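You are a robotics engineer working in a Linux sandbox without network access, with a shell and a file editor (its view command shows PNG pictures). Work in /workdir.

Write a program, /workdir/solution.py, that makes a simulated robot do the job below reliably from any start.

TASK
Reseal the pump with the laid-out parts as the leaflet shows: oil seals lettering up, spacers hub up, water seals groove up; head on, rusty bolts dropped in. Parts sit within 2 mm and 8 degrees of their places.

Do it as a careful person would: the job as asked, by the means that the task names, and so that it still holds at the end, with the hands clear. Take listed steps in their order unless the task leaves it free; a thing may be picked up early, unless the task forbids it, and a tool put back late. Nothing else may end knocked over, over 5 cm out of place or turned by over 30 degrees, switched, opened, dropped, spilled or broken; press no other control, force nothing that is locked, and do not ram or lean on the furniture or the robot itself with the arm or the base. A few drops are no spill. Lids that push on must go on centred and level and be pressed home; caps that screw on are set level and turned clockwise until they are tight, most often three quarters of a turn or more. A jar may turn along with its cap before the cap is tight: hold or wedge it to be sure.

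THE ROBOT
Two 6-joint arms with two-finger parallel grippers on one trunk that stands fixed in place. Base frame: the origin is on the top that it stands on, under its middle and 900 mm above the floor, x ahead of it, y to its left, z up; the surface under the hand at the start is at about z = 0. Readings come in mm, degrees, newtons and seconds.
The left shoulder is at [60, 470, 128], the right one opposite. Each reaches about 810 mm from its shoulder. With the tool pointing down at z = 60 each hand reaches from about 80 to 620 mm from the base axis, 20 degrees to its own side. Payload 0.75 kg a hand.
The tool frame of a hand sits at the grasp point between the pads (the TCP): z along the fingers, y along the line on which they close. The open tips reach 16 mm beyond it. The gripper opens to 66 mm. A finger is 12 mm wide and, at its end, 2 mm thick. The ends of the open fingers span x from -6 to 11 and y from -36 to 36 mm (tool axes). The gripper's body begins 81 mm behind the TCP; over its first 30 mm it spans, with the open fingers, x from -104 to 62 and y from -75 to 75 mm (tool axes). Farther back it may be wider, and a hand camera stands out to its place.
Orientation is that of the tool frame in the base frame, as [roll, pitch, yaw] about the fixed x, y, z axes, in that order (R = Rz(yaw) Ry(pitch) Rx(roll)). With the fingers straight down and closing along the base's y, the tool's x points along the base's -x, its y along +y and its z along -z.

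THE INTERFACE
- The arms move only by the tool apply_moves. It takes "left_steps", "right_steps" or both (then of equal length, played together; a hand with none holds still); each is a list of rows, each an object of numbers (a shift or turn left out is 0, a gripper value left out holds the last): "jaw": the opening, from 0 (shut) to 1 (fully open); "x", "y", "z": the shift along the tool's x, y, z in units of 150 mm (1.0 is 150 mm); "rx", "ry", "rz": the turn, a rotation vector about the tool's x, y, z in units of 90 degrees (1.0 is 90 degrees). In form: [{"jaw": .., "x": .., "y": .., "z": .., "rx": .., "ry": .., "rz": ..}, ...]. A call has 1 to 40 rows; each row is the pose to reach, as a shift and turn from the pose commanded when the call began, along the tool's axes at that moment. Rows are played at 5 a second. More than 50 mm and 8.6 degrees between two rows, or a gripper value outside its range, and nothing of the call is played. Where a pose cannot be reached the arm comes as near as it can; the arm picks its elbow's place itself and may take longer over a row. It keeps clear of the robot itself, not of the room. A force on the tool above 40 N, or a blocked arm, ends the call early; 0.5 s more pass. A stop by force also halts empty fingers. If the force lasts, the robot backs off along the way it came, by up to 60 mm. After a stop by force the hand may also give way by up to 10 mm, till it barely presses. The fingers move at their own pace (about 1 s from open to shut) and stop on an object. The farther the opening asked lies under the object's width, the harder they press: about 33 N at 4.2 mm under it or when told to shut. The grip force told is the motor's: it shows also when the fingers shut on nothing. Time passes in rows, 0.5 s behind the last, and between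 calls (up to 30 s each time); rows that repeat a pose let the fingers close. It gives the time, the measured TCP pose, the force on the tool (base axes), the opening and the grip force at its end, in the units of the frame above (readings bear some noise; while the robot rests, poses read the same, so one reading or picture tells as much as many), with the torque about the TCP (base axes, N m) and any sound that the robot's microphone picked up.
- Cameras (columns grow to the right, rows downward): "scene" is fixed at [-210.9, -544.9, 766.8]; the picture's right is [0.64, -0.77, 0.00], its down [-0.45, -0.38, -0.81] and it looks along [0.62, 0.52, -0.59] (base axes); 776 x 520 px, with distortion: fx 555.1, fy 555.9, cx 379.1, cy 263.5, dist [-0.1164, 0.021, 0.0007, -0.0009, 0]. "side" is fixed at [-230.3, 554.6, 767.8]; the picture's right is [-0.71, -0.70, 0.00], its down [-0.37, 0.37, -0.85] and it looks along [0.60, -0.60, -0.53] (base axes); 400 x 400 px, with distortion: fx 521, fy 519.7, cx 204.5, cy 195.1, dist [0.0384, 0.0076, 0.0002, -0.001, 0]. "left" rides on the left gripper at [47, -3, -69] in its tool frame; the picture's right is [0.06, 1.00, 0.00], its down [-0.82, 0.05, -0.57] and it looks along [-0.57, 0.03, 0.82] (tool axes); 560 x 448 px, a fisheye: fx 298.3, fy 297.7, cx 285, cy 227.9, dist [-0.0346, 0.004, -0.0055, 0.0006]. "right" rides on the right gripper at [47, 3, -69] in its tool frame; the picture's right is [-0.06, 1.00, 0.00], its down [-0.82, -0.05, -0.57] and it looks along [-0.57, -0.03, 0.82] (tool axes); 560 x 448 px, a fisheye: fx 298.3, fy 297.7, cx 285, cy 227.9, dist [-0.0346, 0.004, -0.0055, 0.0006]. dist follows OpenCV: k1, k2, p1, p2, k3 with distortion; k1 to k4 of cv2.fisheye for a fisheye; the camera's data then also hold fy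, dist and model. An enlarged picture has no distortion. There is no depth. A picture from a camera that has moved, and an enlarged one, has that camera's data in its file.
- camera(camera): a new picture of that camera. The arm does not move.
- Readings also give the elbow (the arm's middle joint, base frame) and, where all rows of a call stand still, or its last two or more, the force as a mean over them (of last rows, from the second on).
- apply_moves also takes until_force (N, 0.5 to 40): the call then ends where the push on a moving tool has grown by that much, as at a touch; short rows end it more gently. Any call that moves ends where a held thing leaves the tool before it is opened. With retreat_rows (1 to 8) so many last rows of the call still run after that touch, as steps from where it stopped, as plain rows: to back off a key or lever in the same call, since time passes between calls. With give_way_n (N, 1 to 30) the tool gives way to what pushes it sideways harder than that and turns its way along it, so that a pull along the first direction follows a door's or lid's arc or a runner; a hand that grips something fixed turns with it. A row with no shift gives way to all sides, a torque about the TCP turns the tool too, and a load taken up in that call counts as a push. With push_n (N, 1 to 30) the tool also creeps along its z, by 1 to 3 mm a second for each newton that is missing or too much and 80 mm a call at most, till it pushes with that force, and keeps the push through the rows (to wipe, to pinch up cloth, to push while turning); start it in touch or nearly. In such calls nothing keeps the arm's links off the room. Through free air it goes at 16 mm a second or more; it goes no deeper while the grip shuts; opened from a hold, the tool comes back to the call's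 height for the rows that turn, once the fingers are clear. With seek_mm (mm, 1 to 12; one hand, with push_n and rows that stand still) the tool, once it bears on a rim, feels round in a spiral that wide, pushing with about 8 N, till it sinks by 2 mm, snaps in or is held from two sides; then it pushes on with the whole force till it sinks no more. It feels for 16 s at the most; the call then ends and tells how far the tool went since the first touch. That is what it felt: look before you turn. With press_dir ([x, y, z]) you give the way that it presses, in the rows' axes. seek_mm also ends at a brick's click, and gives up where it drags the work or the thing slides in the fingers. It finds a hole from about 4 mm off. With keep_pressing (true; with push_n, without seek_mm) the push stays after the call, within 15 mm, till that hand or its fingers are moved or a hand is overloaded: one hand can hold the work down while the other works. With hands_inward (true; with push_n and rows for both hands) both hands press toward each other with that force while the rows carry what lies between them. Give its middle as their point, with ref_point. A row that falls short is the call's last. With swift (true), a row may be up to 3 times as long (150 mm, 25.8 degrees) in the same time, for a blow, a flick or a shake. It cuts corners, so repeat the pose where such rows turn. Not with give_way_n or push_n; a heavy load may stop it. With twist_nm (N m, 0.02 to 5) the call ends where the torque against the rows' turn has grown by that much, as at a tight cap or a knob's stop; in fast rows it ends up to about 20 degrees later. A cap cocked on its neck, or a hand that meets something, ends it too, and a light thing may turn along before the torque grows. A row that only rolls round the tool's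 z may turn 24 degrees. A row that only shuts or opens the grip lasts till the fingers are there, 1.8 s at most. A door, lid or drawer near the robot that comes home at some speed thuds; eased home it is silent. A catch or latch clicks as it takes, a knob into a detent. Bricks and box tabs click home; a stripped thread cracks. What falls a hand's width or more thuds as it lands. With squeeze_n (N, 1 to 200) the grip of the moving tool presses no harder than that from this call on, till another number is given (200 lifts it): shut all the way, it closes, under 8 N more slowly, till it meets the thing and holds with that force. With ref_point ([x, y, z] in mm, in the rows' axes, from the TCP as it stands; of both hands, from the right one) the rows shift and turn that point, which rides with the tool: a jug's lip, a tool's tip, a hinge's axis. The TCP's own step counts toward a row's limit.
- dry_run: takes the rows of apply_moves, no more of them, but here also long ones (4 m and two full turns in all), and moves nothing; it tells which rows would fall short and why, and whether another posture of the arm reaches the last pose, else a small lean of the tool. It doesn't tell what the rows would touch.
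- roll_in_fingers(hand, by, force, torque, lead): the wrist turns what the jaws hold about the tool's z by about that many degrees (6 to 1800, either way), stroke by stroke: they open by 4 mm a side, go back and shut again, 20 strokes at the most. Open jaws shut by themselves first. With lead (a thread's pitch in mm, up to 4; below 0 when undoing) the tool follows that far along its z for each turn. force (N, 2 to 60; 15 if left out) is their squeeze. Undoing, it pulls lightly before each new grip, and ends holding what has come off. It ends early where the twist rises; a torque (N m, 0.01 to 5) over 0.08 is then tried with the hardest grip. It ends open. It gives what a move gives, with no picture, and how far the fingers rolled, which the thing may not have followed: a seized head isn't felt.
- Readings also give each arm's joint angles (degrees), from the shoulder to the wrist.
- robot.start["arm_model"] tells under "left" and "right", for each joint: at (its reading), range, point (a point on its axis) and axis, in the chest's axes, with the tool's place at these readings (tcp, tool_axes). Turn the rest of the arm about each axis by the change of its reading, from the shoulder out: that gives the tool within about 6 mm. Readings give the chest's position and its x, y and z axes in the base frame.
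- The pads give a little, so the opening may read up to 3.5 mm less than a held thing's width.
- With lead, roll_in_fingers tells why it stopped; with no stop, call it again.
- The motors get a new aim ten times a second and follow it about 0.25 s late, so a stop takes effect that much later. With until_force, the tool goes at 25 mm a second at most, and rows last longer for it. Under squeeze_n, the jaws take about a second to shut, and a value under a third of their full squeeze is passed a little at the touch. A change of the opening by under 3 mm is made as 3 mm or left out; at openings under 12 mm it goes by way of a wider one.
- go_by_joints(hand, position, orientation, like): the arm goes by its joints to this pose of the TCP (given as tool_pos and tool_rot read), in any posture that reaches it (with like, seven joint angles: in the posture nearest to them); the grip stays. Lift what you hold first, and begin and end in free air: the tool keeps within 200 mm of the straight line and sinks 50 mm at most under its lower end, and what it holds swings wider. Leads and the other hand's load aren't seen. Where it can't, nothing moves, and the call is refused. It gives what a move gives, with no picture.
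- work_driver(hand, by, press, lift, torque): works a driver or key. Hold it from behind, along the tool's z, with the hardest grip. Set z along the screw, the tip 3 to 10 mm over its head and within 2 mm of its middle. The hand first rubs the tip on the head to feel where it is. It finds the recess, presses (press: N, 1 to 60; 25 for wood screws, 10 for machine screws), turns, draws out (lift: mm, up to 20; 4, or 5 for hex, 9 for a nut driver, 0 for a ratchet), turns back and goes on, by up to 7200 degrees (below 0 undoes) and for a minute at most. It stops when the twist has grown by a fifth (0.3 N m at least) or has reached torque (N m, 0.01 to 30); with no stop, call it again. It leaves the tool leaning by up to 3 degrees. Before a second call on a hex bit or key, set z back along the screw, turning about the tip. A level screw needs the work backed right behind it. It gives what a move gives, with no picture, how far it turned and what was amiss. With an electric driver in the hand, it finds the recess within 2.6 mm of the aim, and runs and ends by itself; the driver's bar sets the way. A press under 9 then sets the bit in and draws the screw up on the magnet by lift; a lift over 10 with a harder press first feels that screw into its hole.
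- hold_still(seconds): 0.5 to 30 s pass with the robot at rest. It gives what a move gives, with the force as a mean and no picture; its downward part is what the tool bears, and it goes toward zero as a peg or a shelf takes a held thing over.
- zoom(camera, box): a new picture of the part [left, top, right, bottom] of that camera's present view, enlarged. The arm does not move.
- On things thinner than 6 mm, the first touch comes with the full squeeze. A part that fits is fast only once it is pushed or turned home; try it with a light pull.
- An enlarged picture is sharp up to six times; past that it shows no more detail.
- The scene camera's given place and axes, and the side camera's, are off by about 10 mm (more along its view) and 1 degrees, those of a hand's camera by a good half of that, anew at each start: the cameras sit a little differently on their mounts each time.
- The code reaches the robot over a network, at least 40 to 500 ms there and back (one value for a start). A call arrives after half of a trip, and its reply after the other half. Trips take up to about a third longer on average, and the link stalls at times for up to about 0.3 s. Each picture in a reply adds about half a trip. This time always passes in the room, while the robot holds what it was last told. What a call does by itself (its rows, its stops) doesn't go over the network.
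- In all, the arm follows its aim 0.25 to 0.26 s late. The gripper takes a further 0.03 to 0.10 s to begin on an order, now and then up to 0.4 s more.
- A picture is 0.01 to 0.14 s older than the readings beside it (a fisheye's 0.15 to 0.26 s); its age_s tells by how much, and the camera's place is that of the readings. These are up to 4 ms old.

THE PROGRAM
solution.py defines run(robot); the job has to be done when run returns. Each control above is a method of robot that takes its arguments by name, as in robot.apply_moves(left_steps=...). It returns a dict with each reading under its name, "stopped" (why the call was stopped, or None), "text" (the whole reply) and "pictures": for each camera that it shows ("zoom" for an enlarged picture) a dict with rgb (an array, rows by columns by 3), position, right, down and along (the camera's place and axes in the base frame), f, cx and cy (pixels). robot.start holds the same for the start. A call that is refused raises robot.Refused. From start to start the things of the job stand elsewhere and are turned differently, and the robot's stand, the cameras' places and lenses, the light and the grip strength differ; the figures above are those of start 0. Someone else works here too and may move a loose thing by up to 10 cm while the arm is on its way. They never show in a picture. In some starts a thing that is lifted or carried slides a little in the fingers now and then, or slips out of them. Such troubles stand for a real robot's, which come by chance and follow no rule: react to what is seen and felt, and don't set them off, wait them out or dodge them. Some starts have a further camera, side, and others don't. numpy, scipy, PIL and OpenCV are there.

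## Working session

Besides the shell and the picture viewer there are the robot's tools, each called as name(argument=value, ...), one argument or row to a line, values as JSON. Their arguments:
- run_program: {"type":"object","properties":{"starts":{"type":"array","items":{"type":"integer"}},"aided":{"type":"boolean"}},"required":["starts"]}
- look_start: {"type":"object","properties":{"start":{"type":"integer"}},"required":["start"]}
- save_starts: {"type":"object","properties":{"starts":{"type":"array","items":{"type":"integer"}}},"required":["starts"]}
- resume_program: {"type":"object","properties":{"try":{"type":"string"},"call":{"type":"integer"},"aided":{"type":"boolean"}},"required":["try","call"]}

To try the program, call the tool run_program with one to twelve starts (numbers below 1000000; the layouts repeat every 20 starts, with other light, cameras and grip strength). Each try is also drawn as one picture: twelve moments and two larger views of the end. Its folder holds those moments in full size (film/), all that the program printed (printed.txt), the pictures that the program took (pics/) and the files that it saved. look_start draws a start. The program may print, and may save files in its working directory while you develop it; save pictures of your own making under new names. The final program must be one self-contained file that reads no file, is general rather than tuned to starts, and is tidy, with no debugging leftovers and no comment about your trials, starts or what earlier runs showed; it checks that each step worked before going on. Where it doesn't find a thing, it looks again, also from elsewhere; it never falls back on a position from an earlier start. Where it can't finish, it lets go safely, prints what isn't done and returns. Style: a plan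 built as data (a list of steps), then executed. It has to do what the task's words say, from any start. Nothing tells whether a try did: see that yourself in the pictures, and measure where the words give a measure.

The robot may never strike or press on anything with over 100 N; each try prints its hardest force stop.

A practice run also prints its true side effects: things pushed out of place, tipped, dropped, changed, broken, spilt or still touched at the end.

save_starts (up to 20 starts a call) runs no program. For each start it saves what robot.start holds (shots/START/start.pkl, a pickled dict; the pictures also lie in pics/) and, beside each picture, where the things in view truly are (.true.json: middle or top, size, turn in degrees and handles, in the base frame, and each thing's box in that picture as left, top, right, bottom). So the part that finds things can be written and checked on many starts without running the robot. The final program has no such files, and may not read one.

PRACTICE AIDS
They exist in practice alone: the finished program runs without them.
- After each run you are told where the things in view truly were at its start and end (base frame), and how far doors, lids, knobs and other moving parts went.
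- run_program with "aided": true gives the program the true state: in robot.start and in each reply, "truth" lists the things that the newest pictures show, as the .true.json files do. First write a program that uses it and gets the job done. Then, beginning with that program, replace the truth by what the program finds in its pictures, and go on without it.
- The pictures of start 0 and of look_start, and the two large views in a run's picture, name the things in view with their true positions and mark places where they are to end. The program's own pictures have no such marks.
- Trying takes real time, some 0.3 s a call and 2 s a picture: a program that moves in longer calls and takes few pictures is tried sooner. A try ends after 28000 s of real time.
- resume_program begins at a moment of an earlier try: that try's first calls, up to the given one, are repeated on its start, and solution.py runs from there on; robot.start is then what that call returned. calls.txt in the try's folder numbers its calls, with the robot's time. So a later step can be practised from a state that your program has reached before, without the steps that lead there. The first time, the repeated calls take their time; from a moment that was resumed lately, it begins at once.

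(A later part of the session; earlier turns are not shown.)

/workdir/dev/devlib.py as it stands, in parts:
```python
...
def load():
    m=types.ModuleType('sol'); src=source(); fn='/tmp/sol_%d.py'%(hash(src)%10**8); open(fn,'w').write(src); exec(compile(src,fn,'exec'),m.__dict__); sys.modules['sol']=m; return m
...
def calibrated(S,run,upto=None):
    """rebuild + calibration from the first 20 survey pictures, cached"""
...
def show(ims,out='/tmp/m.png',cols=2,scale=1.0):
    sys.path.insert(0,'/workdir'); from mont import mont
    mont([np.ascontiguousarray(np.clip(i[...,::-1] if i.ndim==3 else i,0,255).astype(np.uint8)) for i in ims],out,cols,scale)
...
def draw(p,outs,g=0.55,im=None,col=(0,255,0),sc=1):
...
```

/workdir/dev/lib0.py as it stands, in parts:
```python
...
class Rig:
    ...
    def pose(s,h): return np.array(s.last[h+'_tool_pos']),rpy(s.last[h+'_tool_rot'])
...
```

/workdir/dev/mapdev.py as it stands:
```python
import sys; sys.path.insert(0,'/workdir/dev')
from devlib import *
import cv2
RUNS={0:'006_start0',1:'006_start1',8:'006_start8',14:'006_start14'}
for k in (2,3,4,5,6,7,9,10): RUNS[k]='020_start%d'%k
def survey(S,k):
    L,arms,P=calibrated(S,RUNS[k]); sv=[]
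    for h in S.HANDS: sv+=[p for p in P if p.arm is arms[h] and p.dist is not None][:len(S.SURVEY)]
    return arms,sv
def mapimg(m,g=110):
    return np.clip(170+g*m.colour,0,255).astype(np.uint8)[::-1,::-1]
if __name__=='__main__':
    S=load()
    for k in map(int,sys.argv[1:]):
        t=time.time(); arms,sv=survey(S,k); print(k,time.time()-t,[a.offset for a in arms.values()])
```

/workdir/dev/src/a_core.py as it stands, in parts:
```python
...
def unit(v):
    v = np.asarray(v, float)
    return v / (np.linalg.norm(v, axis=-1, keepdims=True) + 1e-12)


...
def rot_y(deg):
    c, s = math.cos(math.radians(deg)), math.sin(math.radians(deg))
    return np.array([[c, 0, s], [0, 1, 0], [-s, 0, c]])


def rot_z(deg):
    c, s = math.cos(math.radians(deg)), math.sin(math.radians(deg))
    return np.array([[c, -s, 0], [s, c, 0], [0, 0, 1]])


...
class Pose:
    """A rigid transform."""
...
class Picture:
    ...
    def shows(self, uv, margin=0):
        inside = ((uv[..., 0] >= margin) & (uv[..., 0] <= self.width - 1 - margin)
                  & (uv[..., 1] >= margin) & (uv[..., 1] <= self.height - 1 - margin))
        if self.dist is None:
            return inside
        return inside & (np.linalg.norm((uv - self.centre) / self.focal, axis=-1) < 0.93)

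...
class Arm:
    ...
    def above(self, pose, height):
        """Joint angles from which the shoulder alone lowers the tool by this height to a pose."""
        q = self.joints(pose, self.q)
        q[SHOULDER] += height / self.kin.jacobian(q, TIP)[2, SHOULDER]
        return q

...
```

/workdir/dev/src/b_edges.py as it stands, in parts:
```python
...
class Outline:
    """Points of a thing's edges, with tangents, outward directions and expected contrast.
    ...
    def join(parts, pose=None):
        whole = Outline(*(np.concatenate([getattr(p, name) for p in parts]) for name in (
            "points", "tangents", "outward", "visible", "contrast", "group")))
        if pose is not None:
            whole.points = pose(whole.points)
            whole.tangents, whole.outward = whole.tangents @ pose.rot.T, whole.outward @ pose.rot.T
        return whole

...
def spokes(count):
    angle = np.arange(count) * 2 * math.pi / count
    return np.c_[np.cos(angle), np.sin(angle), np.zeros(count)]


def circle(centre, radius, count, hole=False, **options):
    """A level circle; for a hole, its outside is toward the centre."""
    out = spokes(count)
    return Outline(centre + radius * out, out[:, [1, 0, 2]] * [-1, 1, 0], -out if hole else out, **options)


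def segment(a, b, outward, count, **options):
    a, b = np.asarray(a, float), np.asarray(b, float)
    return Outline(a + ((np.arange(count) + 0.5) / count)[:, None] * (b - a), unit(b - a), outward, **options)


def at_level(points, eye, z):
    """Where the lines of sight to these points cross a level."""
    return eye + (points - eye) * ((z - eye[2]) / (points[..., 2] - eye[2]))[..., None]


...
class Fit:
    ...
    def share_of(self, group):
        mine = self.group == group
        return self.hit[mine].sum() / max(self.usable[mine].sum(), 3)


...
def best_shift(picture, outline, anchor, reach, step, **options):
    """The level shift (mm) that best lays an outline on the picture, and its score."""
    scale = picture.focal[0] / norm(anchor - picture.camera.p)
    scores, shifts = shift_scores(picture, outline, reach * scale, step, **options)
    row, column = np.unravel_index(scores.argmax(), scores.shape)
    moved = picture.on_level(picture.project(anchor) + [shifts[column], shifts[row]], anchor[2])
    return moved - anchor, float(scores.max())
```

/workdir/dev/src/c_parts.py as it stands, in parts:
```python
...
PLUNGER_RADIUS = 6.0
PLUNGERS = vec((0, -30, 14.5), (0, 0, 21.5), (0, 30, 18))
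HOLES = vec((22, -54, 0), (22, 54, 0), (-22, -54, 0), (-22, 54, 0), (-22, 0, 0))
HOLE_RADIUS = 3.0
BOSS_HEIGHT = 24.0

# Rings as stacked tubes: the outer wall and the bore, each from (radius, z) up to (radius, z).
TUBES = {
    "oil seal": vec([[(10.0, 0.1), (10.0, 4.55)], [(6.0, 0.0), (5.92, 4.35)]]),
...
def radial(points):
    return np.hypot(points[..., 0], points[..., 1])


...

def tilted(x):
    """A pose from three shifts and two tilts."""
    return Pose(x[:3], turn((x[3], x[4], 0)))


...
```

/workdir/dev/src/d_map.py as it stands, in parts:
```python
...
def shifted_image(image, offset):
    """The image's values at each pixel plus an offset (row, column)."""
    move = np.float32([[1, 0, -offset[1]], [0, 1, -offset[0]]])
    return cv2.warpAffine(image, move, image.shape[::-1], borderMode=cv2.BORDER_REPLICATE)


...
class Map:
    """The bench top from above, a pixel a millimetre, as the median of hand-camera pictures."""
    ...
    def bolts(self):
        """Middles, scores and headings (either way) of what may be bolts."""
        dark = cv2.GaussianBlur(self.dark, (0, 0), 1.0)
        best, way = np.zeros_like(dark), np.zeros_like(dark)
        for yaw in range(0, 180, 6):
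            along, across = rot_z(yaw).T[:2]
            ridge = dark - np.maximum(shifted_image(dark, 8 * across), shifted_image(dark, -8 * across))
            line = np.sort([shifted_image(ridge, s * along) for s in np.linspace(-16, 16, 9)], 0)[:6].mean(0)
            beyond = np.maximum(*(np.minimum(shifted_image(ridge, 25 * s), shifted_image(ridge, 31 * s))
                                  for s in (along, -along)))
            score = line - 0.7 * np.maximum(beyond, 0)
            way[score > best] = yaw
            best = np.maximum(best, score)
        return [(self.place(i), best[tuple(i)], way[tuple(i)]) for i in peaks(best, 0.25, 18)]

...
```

View /tmp/m.png

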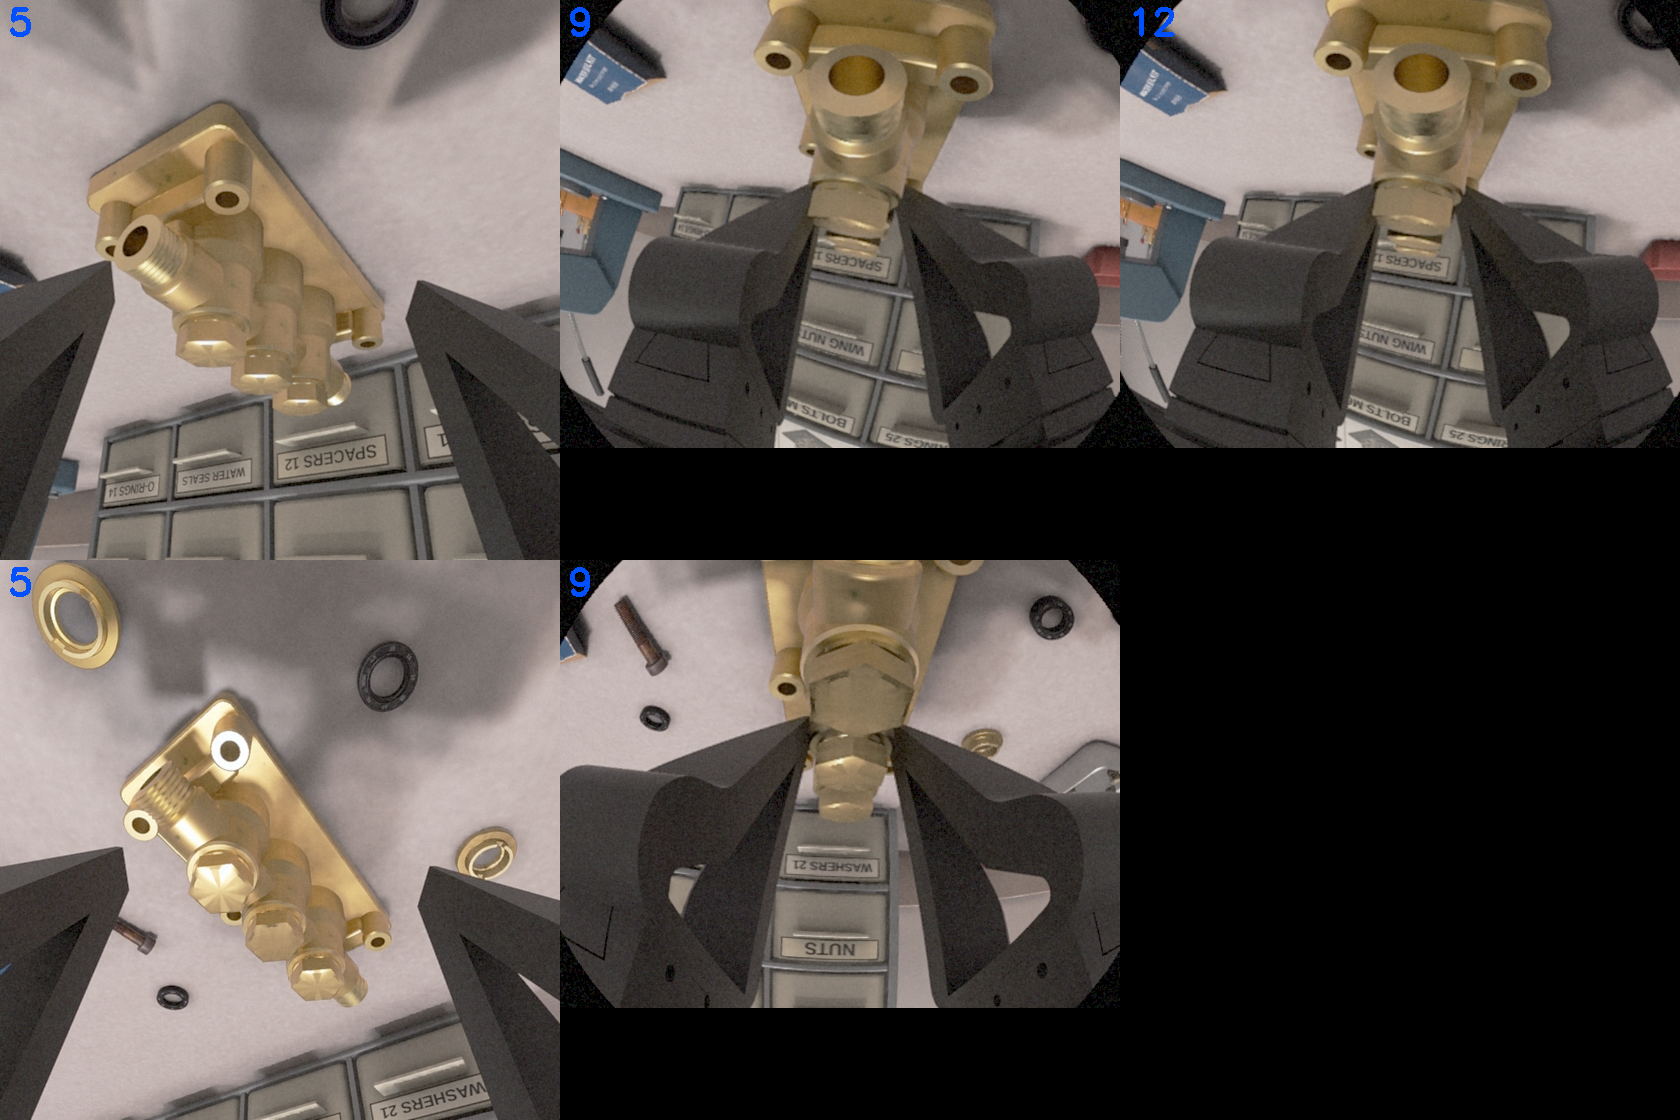

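```bash
cd /workdir; python - <<'E'
f='dev/src/d_map.py'; s=open(f).read()
s=s.replace('''        """Middles, scores and headings (either way) of what may be bolts."""
        dark = cv2.GaussianBlur(self.dark, (0, 0), 1.0)
''','''        """Middles, scores and headings (either way) of short, dark, rusty bars."""
        dark = cv2.GaussianBlur(self.dark, (0, 0), 1.0)
        rust = cv2.GaussianBlur(self.colour[..., 0] - self.colour[..., 2], (0, 0), 1.0)
''').replace('''            score = line - 0.7 * np.maximum(beyond, 0)
''','''            red = np.mean([shifted_image(rust, s * along) for s in np.linspace(-16, 16, 9)], 0)
            score = (line - 0.7 * np.maximum(beyond, 0)) * np.clip(red / 0.12, 0, 1)
''')
s+='''
    def taken(self):
        """Where something other than the bare top shows."""
        smooth, window = cv2.GaussianBlur(self.colour, (0, 0), 1.0), np.ones((5, 5))
        edges = (cv2.dilate(smooth, window) - cv2.erode(smooth, window)).max(2) > 0.3
        odd = (np.ptp(smooth, axis=2) > 0.25) | (self.dark > 0.8) | (self.views == 0)
        solid = ndimage.binary_fill_holes(ndimage.binary_closing(edges | odd, iterations=2, border_value=1))
        return ndimage.binary_opening(ndimage.binary_erosion(solid, border_value=1), border_value=1)
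'''
open(f,'w').write(s)
E
cat > /tmp/t.py <<'E'
import sys; sys.path.insert(0,'/workdir/dev')
from mapdev import *
S=load(); ims=[]
for k in (0,4,6,14):
    arms,sv=survey(S,k); m=S.Map(sv); im=mapimg(m).copy(); t=m.taken()[::-1,::-1]; im[t]=im[t]*0.5+(0,120,0); ims.append(im); print([round(float(s),2) for p,s,w in m.bolts()[:8]])
show(ims,cols=2)
E
python /tmp/t.py
```

```text
[1.22, 1.21, 0.98, 0.94, 0.91]
[0.93, 0.93, 0.91, 0.89, 0.81, 0.32, 0.3, 0.28]
[1.35, 1.32, 1.26, 1.22, 1.13, 0.51, 0.45, 0.4]
[1.31, 1.24, 0.98, 0.95, 0.87, 0.26, 0.25]
```

View /tmp/m.png

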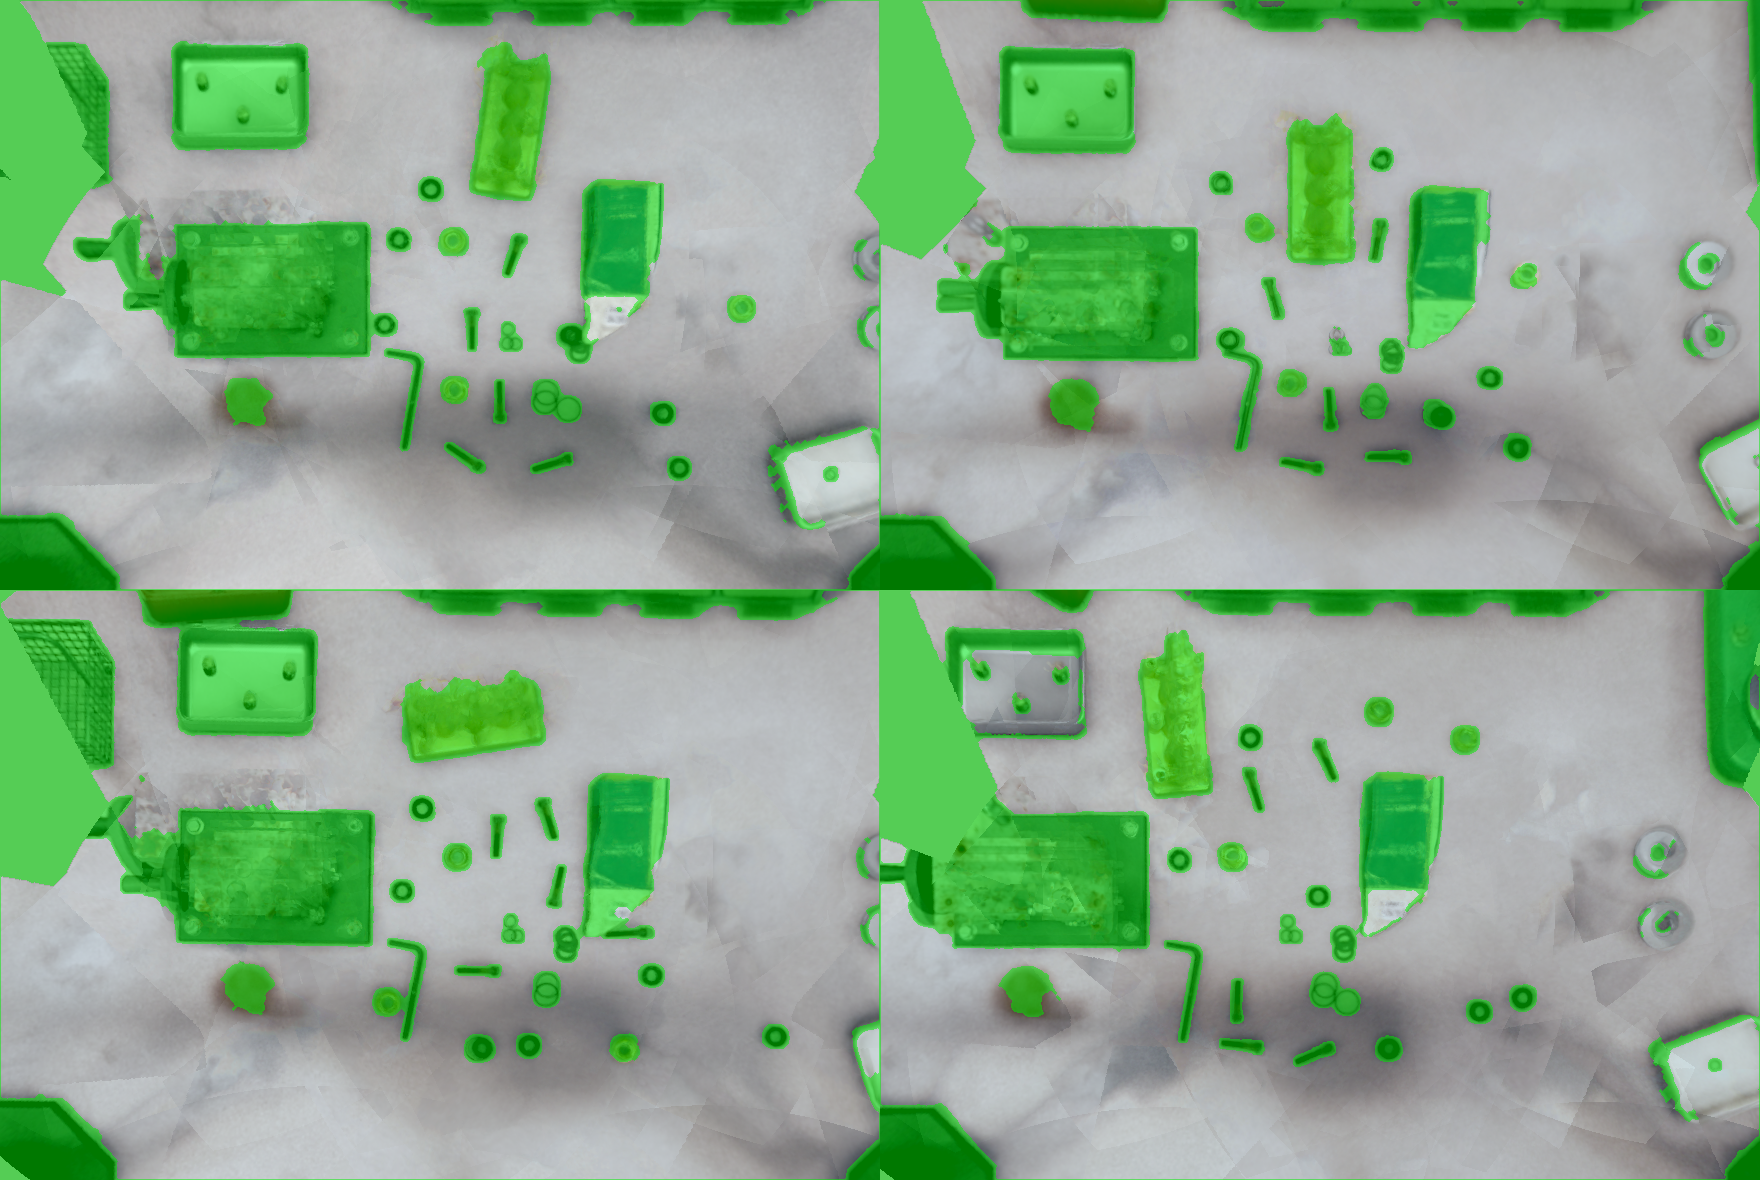

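```bash
cd /workdir; python - <<'E'
f='dev/src/d_map.py'; s=open(f).read()
a=s.index('    def taken(self):')
s=s[:a]+'''    def taken(self):
        """Where something other than the bare top shows; stains have no sharp edges."""
        smooth, window = cv2.GaussianBlur(self.colour, (0, 0), 1.0), np.ones((5, 5))
        edges = (cv2.dilate(smooth, window) - cv2.erode(smooth, window)).max(2) > 0.3
        odd = (np.ptp(smooth, axis=2) > 0.25) | (self.dark > 0.8) | (self.dark < -0.38) | (self.views == 0)
        solid = ndimage.binary_propagation(edges, mask=edges | odd)
        solid = ndimage.binary_fill_holes(ndimage.binary_closing(solid, iterations=2, border_value=1))
        return ndimage.binary_opening(ndimage.binary_erosion(solid, border_value=1), border_value=1)
'''
open(f,'w').write(s)

f='dev/src/c_parts.py'; s=open(f).read()
a=s.index('def tilted(x):')
s=s[:a]+'''def tube_flanks(radius, foot, top, eye, count, **options):
    """The two straight sides of an upright cylinder round the origin."""
    toward = unit(eye * [1, 1, 0])
    near = min(radius / max(radial(eye), 1e-6), 1.0)
    sides = [near * toward + k * math.sqrt(1 - near ** 2) * np.cross(UP, toward) for k in (1, -1)]
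    return [segment(radius * s + foot * UP, radius * s + top * UP, s, count, visible=near < 0.8, **options)
            for s in sides]


def tube_end(radius, z, way, eye, count, **options):
    """The part of a cylinder's end, facing up (way 1) or down, that lies on its contour."""
    rim = circle(z * UP, radius, count, **options)
    rim.visible = (spokes(count) @ eye > radius) != (way * (eye[2] - z) > 0)
    return rim


def bolt_outline(pose, picture):
    """A bolt's contour; group 0 is its shank, 1 its head, 2 its tip."""
    eye = pose.inv()(picture.camera.p)
    shank = (tube_flanks(3.0, -14, -4, eye, 8, contrast=1) + tube_flanks(2.8, 1 - BOLT_LENGTH, -14, eye, 16, contrast=1)
             + [tube_end(2.55, 0.2 - BOLT_LENGTH, -1, eye, 24, contrast=1, group=2)])
    head = tube_flanks(5.0, -2.8, 2.5, eye, 6, contrast=1, group=1)
    ends = [tube_end(4.7, 2.95, 1, eye, 32, contrast=1, group=1), tube_end(4.95, -3, -1, eye, 32, contrast=1, group=1)]
    for part in shank:
        part.visible = part.visible & (radial(at_level(part.points, eye, -3)) > (5.5 if eye[2] > -3 else 0))
    ends[1].visible &= np.abs(ends[1].points @ np.cross(UP, unit(eye * [1, 1, 0]))) > 3.4
    return Outline.join(shank + head + ends, pose)


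def plunger_outline(top, picture, length=10.0):
    """The face, the chamfer's foot and the flanks of a plunger."""
    eye = picture.camera.p - top
    parts = [circle(0 * UP, 5.2, 36), circle(-0.8 * UP, PLUNGER_RADIUS, 36, group=1)]
    if length > 2:
        parts += tube_flanks(PLUNGER_RADIUS, -length, -1, eye, 10, group=2)
    return Outline.join(parts, Pose(top, np.eye(3)))


def pump_outline(pose, picture):
    """The pump's bolt holes (groups 0 to 4) and the faces of its plungers."""
    return Outline.join([circle(hole, HOLE_RADIUS, 24, contrast=1, group=k) for k, hole in enumerate(HOLES)]
                        + [circle(top, 5.2, 24, group=5) for top in PLUNGERS], pose)


def behind_head(points, eye):
    """Which points of the head its towers and its pipe hide from an eye above."""
    hidden = np.zeros(len(points), bool)
    for z, radius in zip(range(6, 60, 3), [16] * 5 + [13] * 9 + [11] * 4):
        crossed = at_level(points, eye, z)
        solid = np.min([radial(crossed - (0, y, 0)) for y in (-30, 0, 30)], 0) < radius
        solid |= (np.abs(crossed[:, 1]) < 67) & (np.hypot(crossed[:, 0], z - 38) < 11)
        if z <= BOSS_HEIGHT:
            solid |= np.min([radial(crossed - hole) for hole in HOLES], 0) < 6.3
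        hidden |= solid & (z > points[:, 2] + 0.5)
    return hidden


def head_outline(pose, picture):
    """The holes of the head's bosses (groups 0 to 4), the bosses' rims (5) and its plate's contour (6)."""
    eye = pose.inv()(picture.camera.p)
    parts = [circle(hole + BOSS_HEIGHT * UP, 3.3, 24, contrast=1, group=k) for k, hole in enumerate(HOLES)]
    parts += [circle(hole + BOSS_HEIGHT * UP, 5.8, 24, group=5) for hole in HOLES]
    for out, reach, half in ((EX, 29, 60), (-EX, 29, 60), (EY, 66, 23), (-EY, 66, 23)):
        middle = reach * out + (0 if eye @ out > reach else PLATE_HEIGHT) * UP
        along = half * np.cross(UP, out)
        parts.append(segment(middle - along, middle + along, out, int(half / 1.5), group=6))
    whole = Outline.join(parts)
    whole.visible = ~behind_head(whole.points, eye)
    return Outline.join([whole], pose)
'''
s=s.replace("BOSS_HEIGHT = 24.0\n","BOSS_HEIGHT = 24.0\nPLATE_HEIGHT = 5.0\nBOLT_LENGTH = 37.0  # from the middle of its head\n")
open(f,'w').write(s)
E
cat > /tmp/t.py <<'E'
import sys; sys.path.insert(0,'/workdir/dev')
from mapdev import *
S=load(); from sol import *
ims=[]
L,arms,P=calibrated(S,'007_start0'); P=[p for p in P if p.n in (15,17,19)]
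def hp(x): return Pose(x[:3],rot_z(x[3]))
for p in P:
    best=None
    for flip in (0,180):
        x0=vec(550,-30,0,81+flip); d,sc=best_shift(p,head_outline(hp(x0),p),x0[:3],10,2,yellow=1); x0[:3]+=d
        f=Fit([p],lambda x,p:head_outline(hp(x),p),x0,[3,3,2,3],yellow=1.0,least=0.04); print(p.n,flip,round(sc,2),f.x,round(f.share,2),[round(float(f.share_of(k)),2) for k in range(7)],f.deviation)
        if best is None or f.share>best.share: best=f
    ims.append(draw(p,head_outline(hp(best.x),p)))
L,arms,P=calibrated(S,'014_start0'); P=[p for p in P if p.n in (29,31,33)]
def bp(x): return Pose(x[:3],rot_z(x[3])@rot_y(90-x[4]))
for p in P:
    best=None
    for yaw in range(0,360,10):
        x0=vec(278,-21,4,yaw,3); x0[:3]+=17*bp(x0).rot[:,2]; d,sc=best_shift(p,bolt_outline(bp(x0),p),x0[:3],6,4); x0[:3]+=d
        if best is None or sc>best[0]: best=(sc,x0)
    f=Fit([p],lambda x,p:bolt_outline(bp(x),p),best[1],[2,2,2,6,1],reaches=(16,10,6,4,3)); print(p.n,best,f.x,round(f.share,2),[round(float(f.share_of(k)),2) for k in range(3)],f.deviation)
    ims.append(draw(p,bolt_outline(bp(f.x),p)))
show(ims,cols=3,scale=1.15)
E
python /tmp/t.py
```

```text
15 0 0.88 [549.7  -30.9   -0.77  81.11] 0.86 [0.0, 0.0, 0.96, 1.0, 1.0, 0.83, 0.76] [0.17 0.23 0.27 0.15]
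15 180 0.87 [549.59 -31.23  -0.74 261.21] 0.82 [1.0, 0.83, 0.0, 0.0, 0.0, 0.58, 0.94] [0.16 0.23 0.31 0.15]
17 0 0.77 [546.15 -32.39  -0.64  80.65] 0.83 [0.0, 0.0, 0.62, 1.0, 1.0, 0.83, 0.78] [0.13 0.37 0.31 0.15]
17 180 0.72 [544.61 -33.71   0.68 260.89] 0.71 [0.21, 1.0, 0.0, 0.0, 0.0, 0.56, 0.9] [0.22 0.38 0.37 0.16]
19 0 0.88 [550.25 -30.78  -0.51  81.33] 0.83 [1.0, 1.0, 1.0, 1.0, 1.0, 0.74, 0.7] [0.26 0.09 0.28 0.11]
19 180 0.79 [550.16 -30.84  -0.46 261.28] 0.72 [1.0, 1.0, 1.0, 1.0, 0.04, 0.66, 0.68] [0.27 0.09 0.3  0.11]
29 (0.0, array([288.28, -18.67,   4.89,   0.  ,   3.  ])) [288.28 -18.67   4.89   0.     3.  ] 0.0 [0.0, 0.0, 0.0] [2. 2. 2. 6. 1.]
31 (0.0, array([288.59, -17.26,   4.89,   0.  ,   3.  ])) [288.59 -17.26   4.89   0.     3.  ] 0.0 [0.0, 0.0, 0.0] [2. 2. 2. 6. 1.]
33 (0.0, array([287.46, -20.34,   4.89,   0.  ,   3.  ])) [287.46 -20.34   4.89   0.     3.  ] 0.0 [0.0, 0.0, 0.0] [2. 2. 2. 6. 1.]
```

View /tmp/m.png

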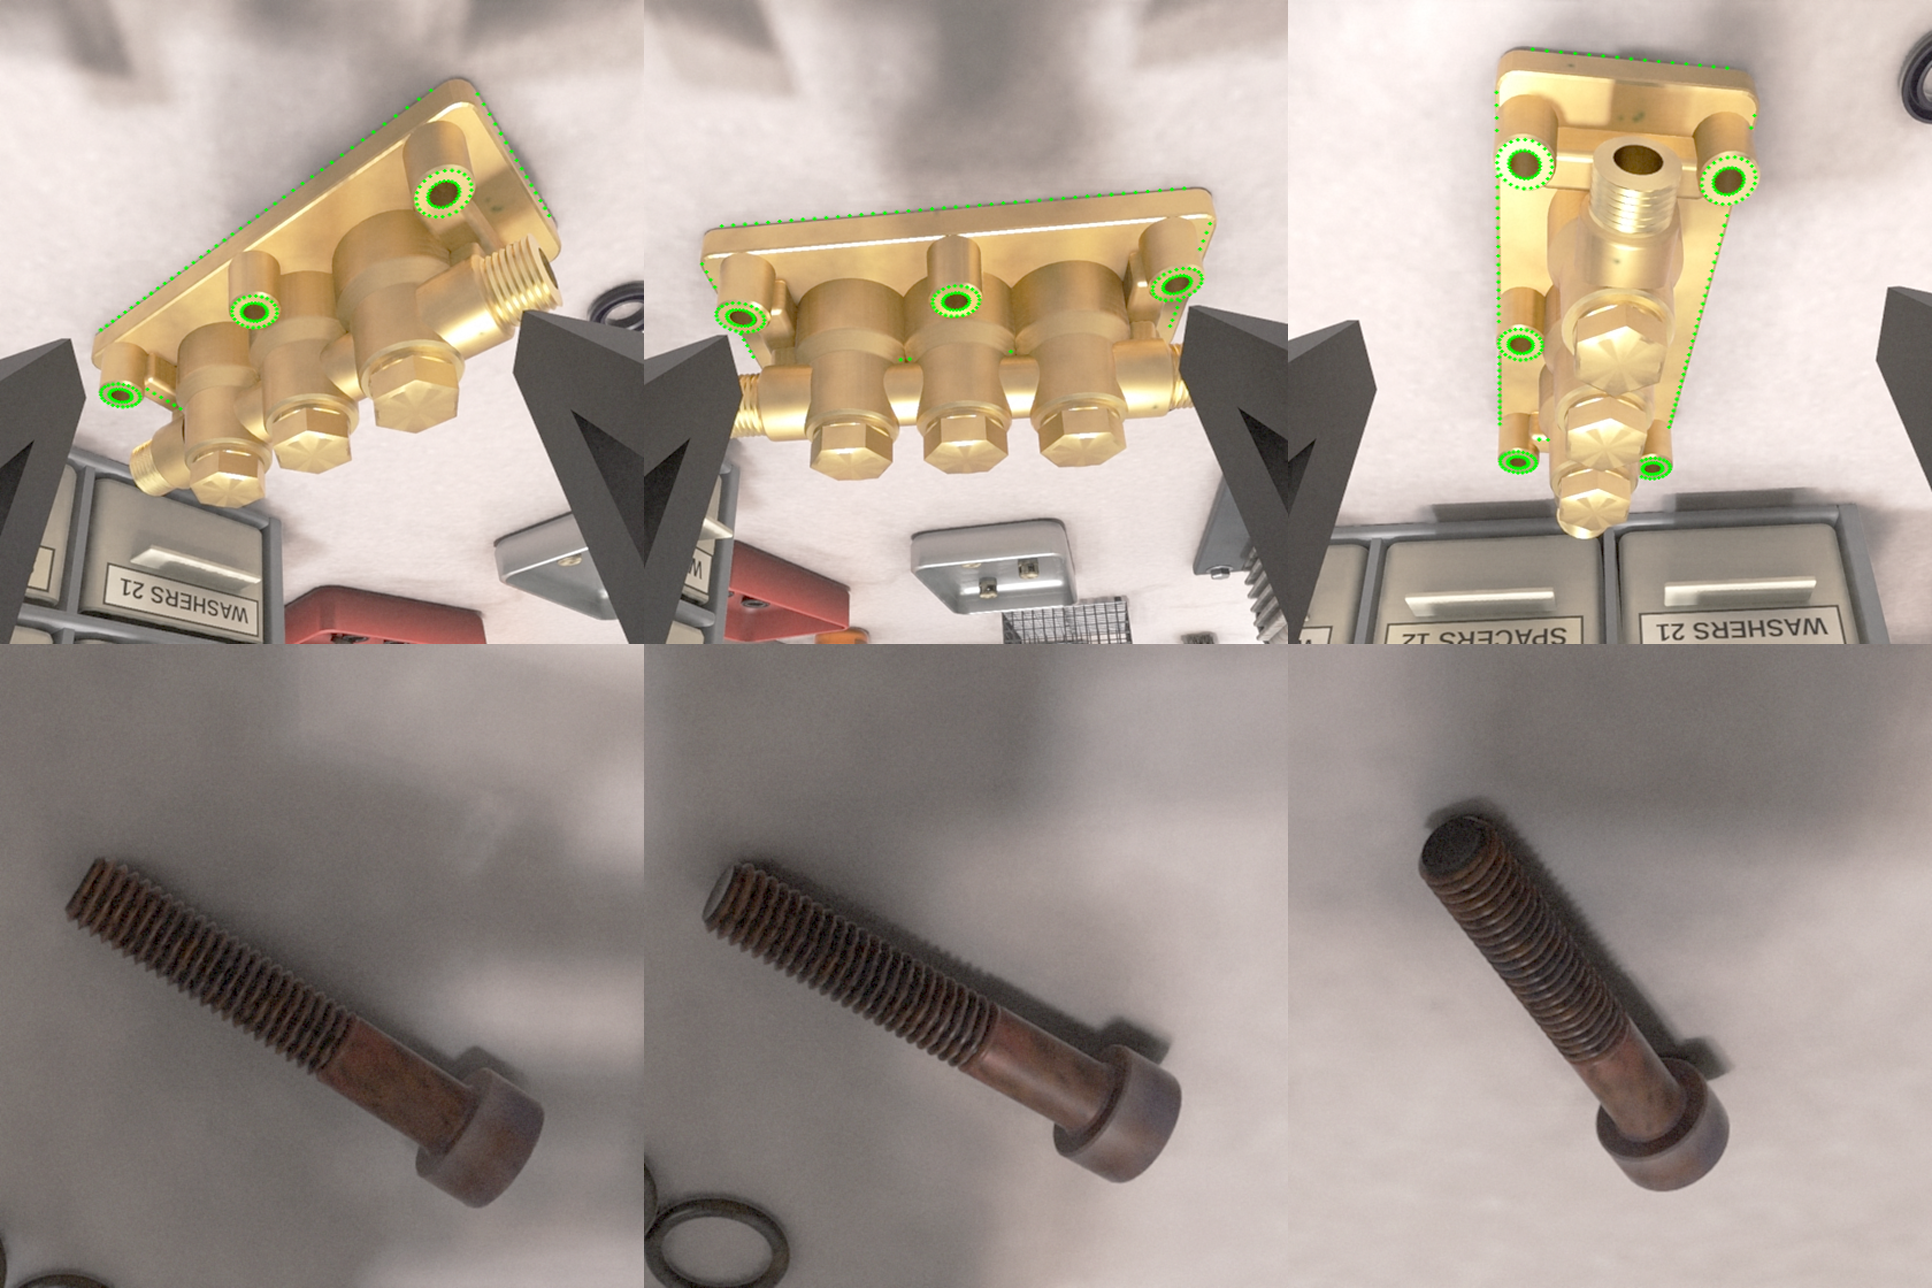

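```bash
cd /workdir; cat > /tmp/t.py <<'E'
import sys; sys.path.insert(0,'/workdir/dev')
from mapdev import *
S=load(); from sol import *
ims=[]
def bp(x): return Pose(x[:3],rot_z(x[3])@rot_y(90-x[4]))
for run,ns,c in (('014_start0',(29,31,33),(350,7)),('014_start1',(25,27,29),(327,16))):
  L,arms,P=calibrated(S,run); P=[p for p in P if p.n in ns]
  for p in P:
    best=None
    for yaw in range(0,360,10):
        x0=vec(*c,4,yaw,3); x0[:3]+=17*bp(x0).rot[:,2]; d,sc=best_shift(p,bolt_outline(bp(x0),p),x0[:3],6,4); x0[:3]+=d
        if best is None or sc>best[0]: best=(sc,x0)
    def m(x,p):
        S.BOLT_LENGTH=x[5]; return bolt_outline(bp(x),p)
    f=Fit([p],m,np.r_[best[1],37],[2,2,.5,6,.3,1],reaches=(16,10,6,4,3)); print(p.n,best,f.x,round(f.share,2),[round(float(f.share_of(k)),2) for k in range(3)],f.deviation)
    ims.append(draw(p,m(f.x,p))); S.BOLT_LENGTH=37
show(ims,cols=3,scale=1.15)
E
python /tmp/t.py
```

```text
29 (0.8609681129455566, array([367.77,   6.56,   4.89,   0.  ,   3.  ])) [367.65   6.83   4.88   0.23   3.    37.3 ] 0.58 [0.4, 0.75, 0.77] [0.21 0.16 0.47 0.22 0.3  0.19]
31 (0.7461187839508057, array([367.61,   6.81,   4.89,   0.  ,   3.  ])) [367.37   7.08   4.82   0.4    3.01  36.66] 0.63 [0.69, 0.62, 0.42] [0.34 0.32 0.45 0.3  0.3  0.24]
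33 (0.6555888652801514, array([367.66,   6.71,   4.89,   0.  ,   3.  ])) [367.16   7.35   4.93   0.59   3.01  37.29] 0.61 [0.56, 0.69, 0.54] [0.68 0.27 0.41 0.25 0.3  0.34]
25 (0.5932573080062866, array([343.28,  15.05,   4.89,   0.  ,   3.  ])) [343.58  14.38   4.95  -2.32   3.    37.53] 0.43 [0.16, 0.74, 0.58] [0.22 0.15 0.46 0.3  0.3  0.21]
27 (0.48363059759140015, array([342.3 ,  18.05,   4.89,   0.  ,   3.  ])) [343.05  17.15   4.96  -2.39   3.    37.06] 0.38 [0.52, 0.15, 0.51] [0.33 0.31 0.46 0.38 0.3  0.25]
29 (0.48916110396385193, array([307.8 ,  21.8 ,   4.89, 170.  ,   3.  ])) [308.28  21.3    4.92 172.61   3.02  36.74] 0.35 [0.34, 0.32, 0.46] [0.46 0.31 0.45 0.3  0.29 0.51]
```

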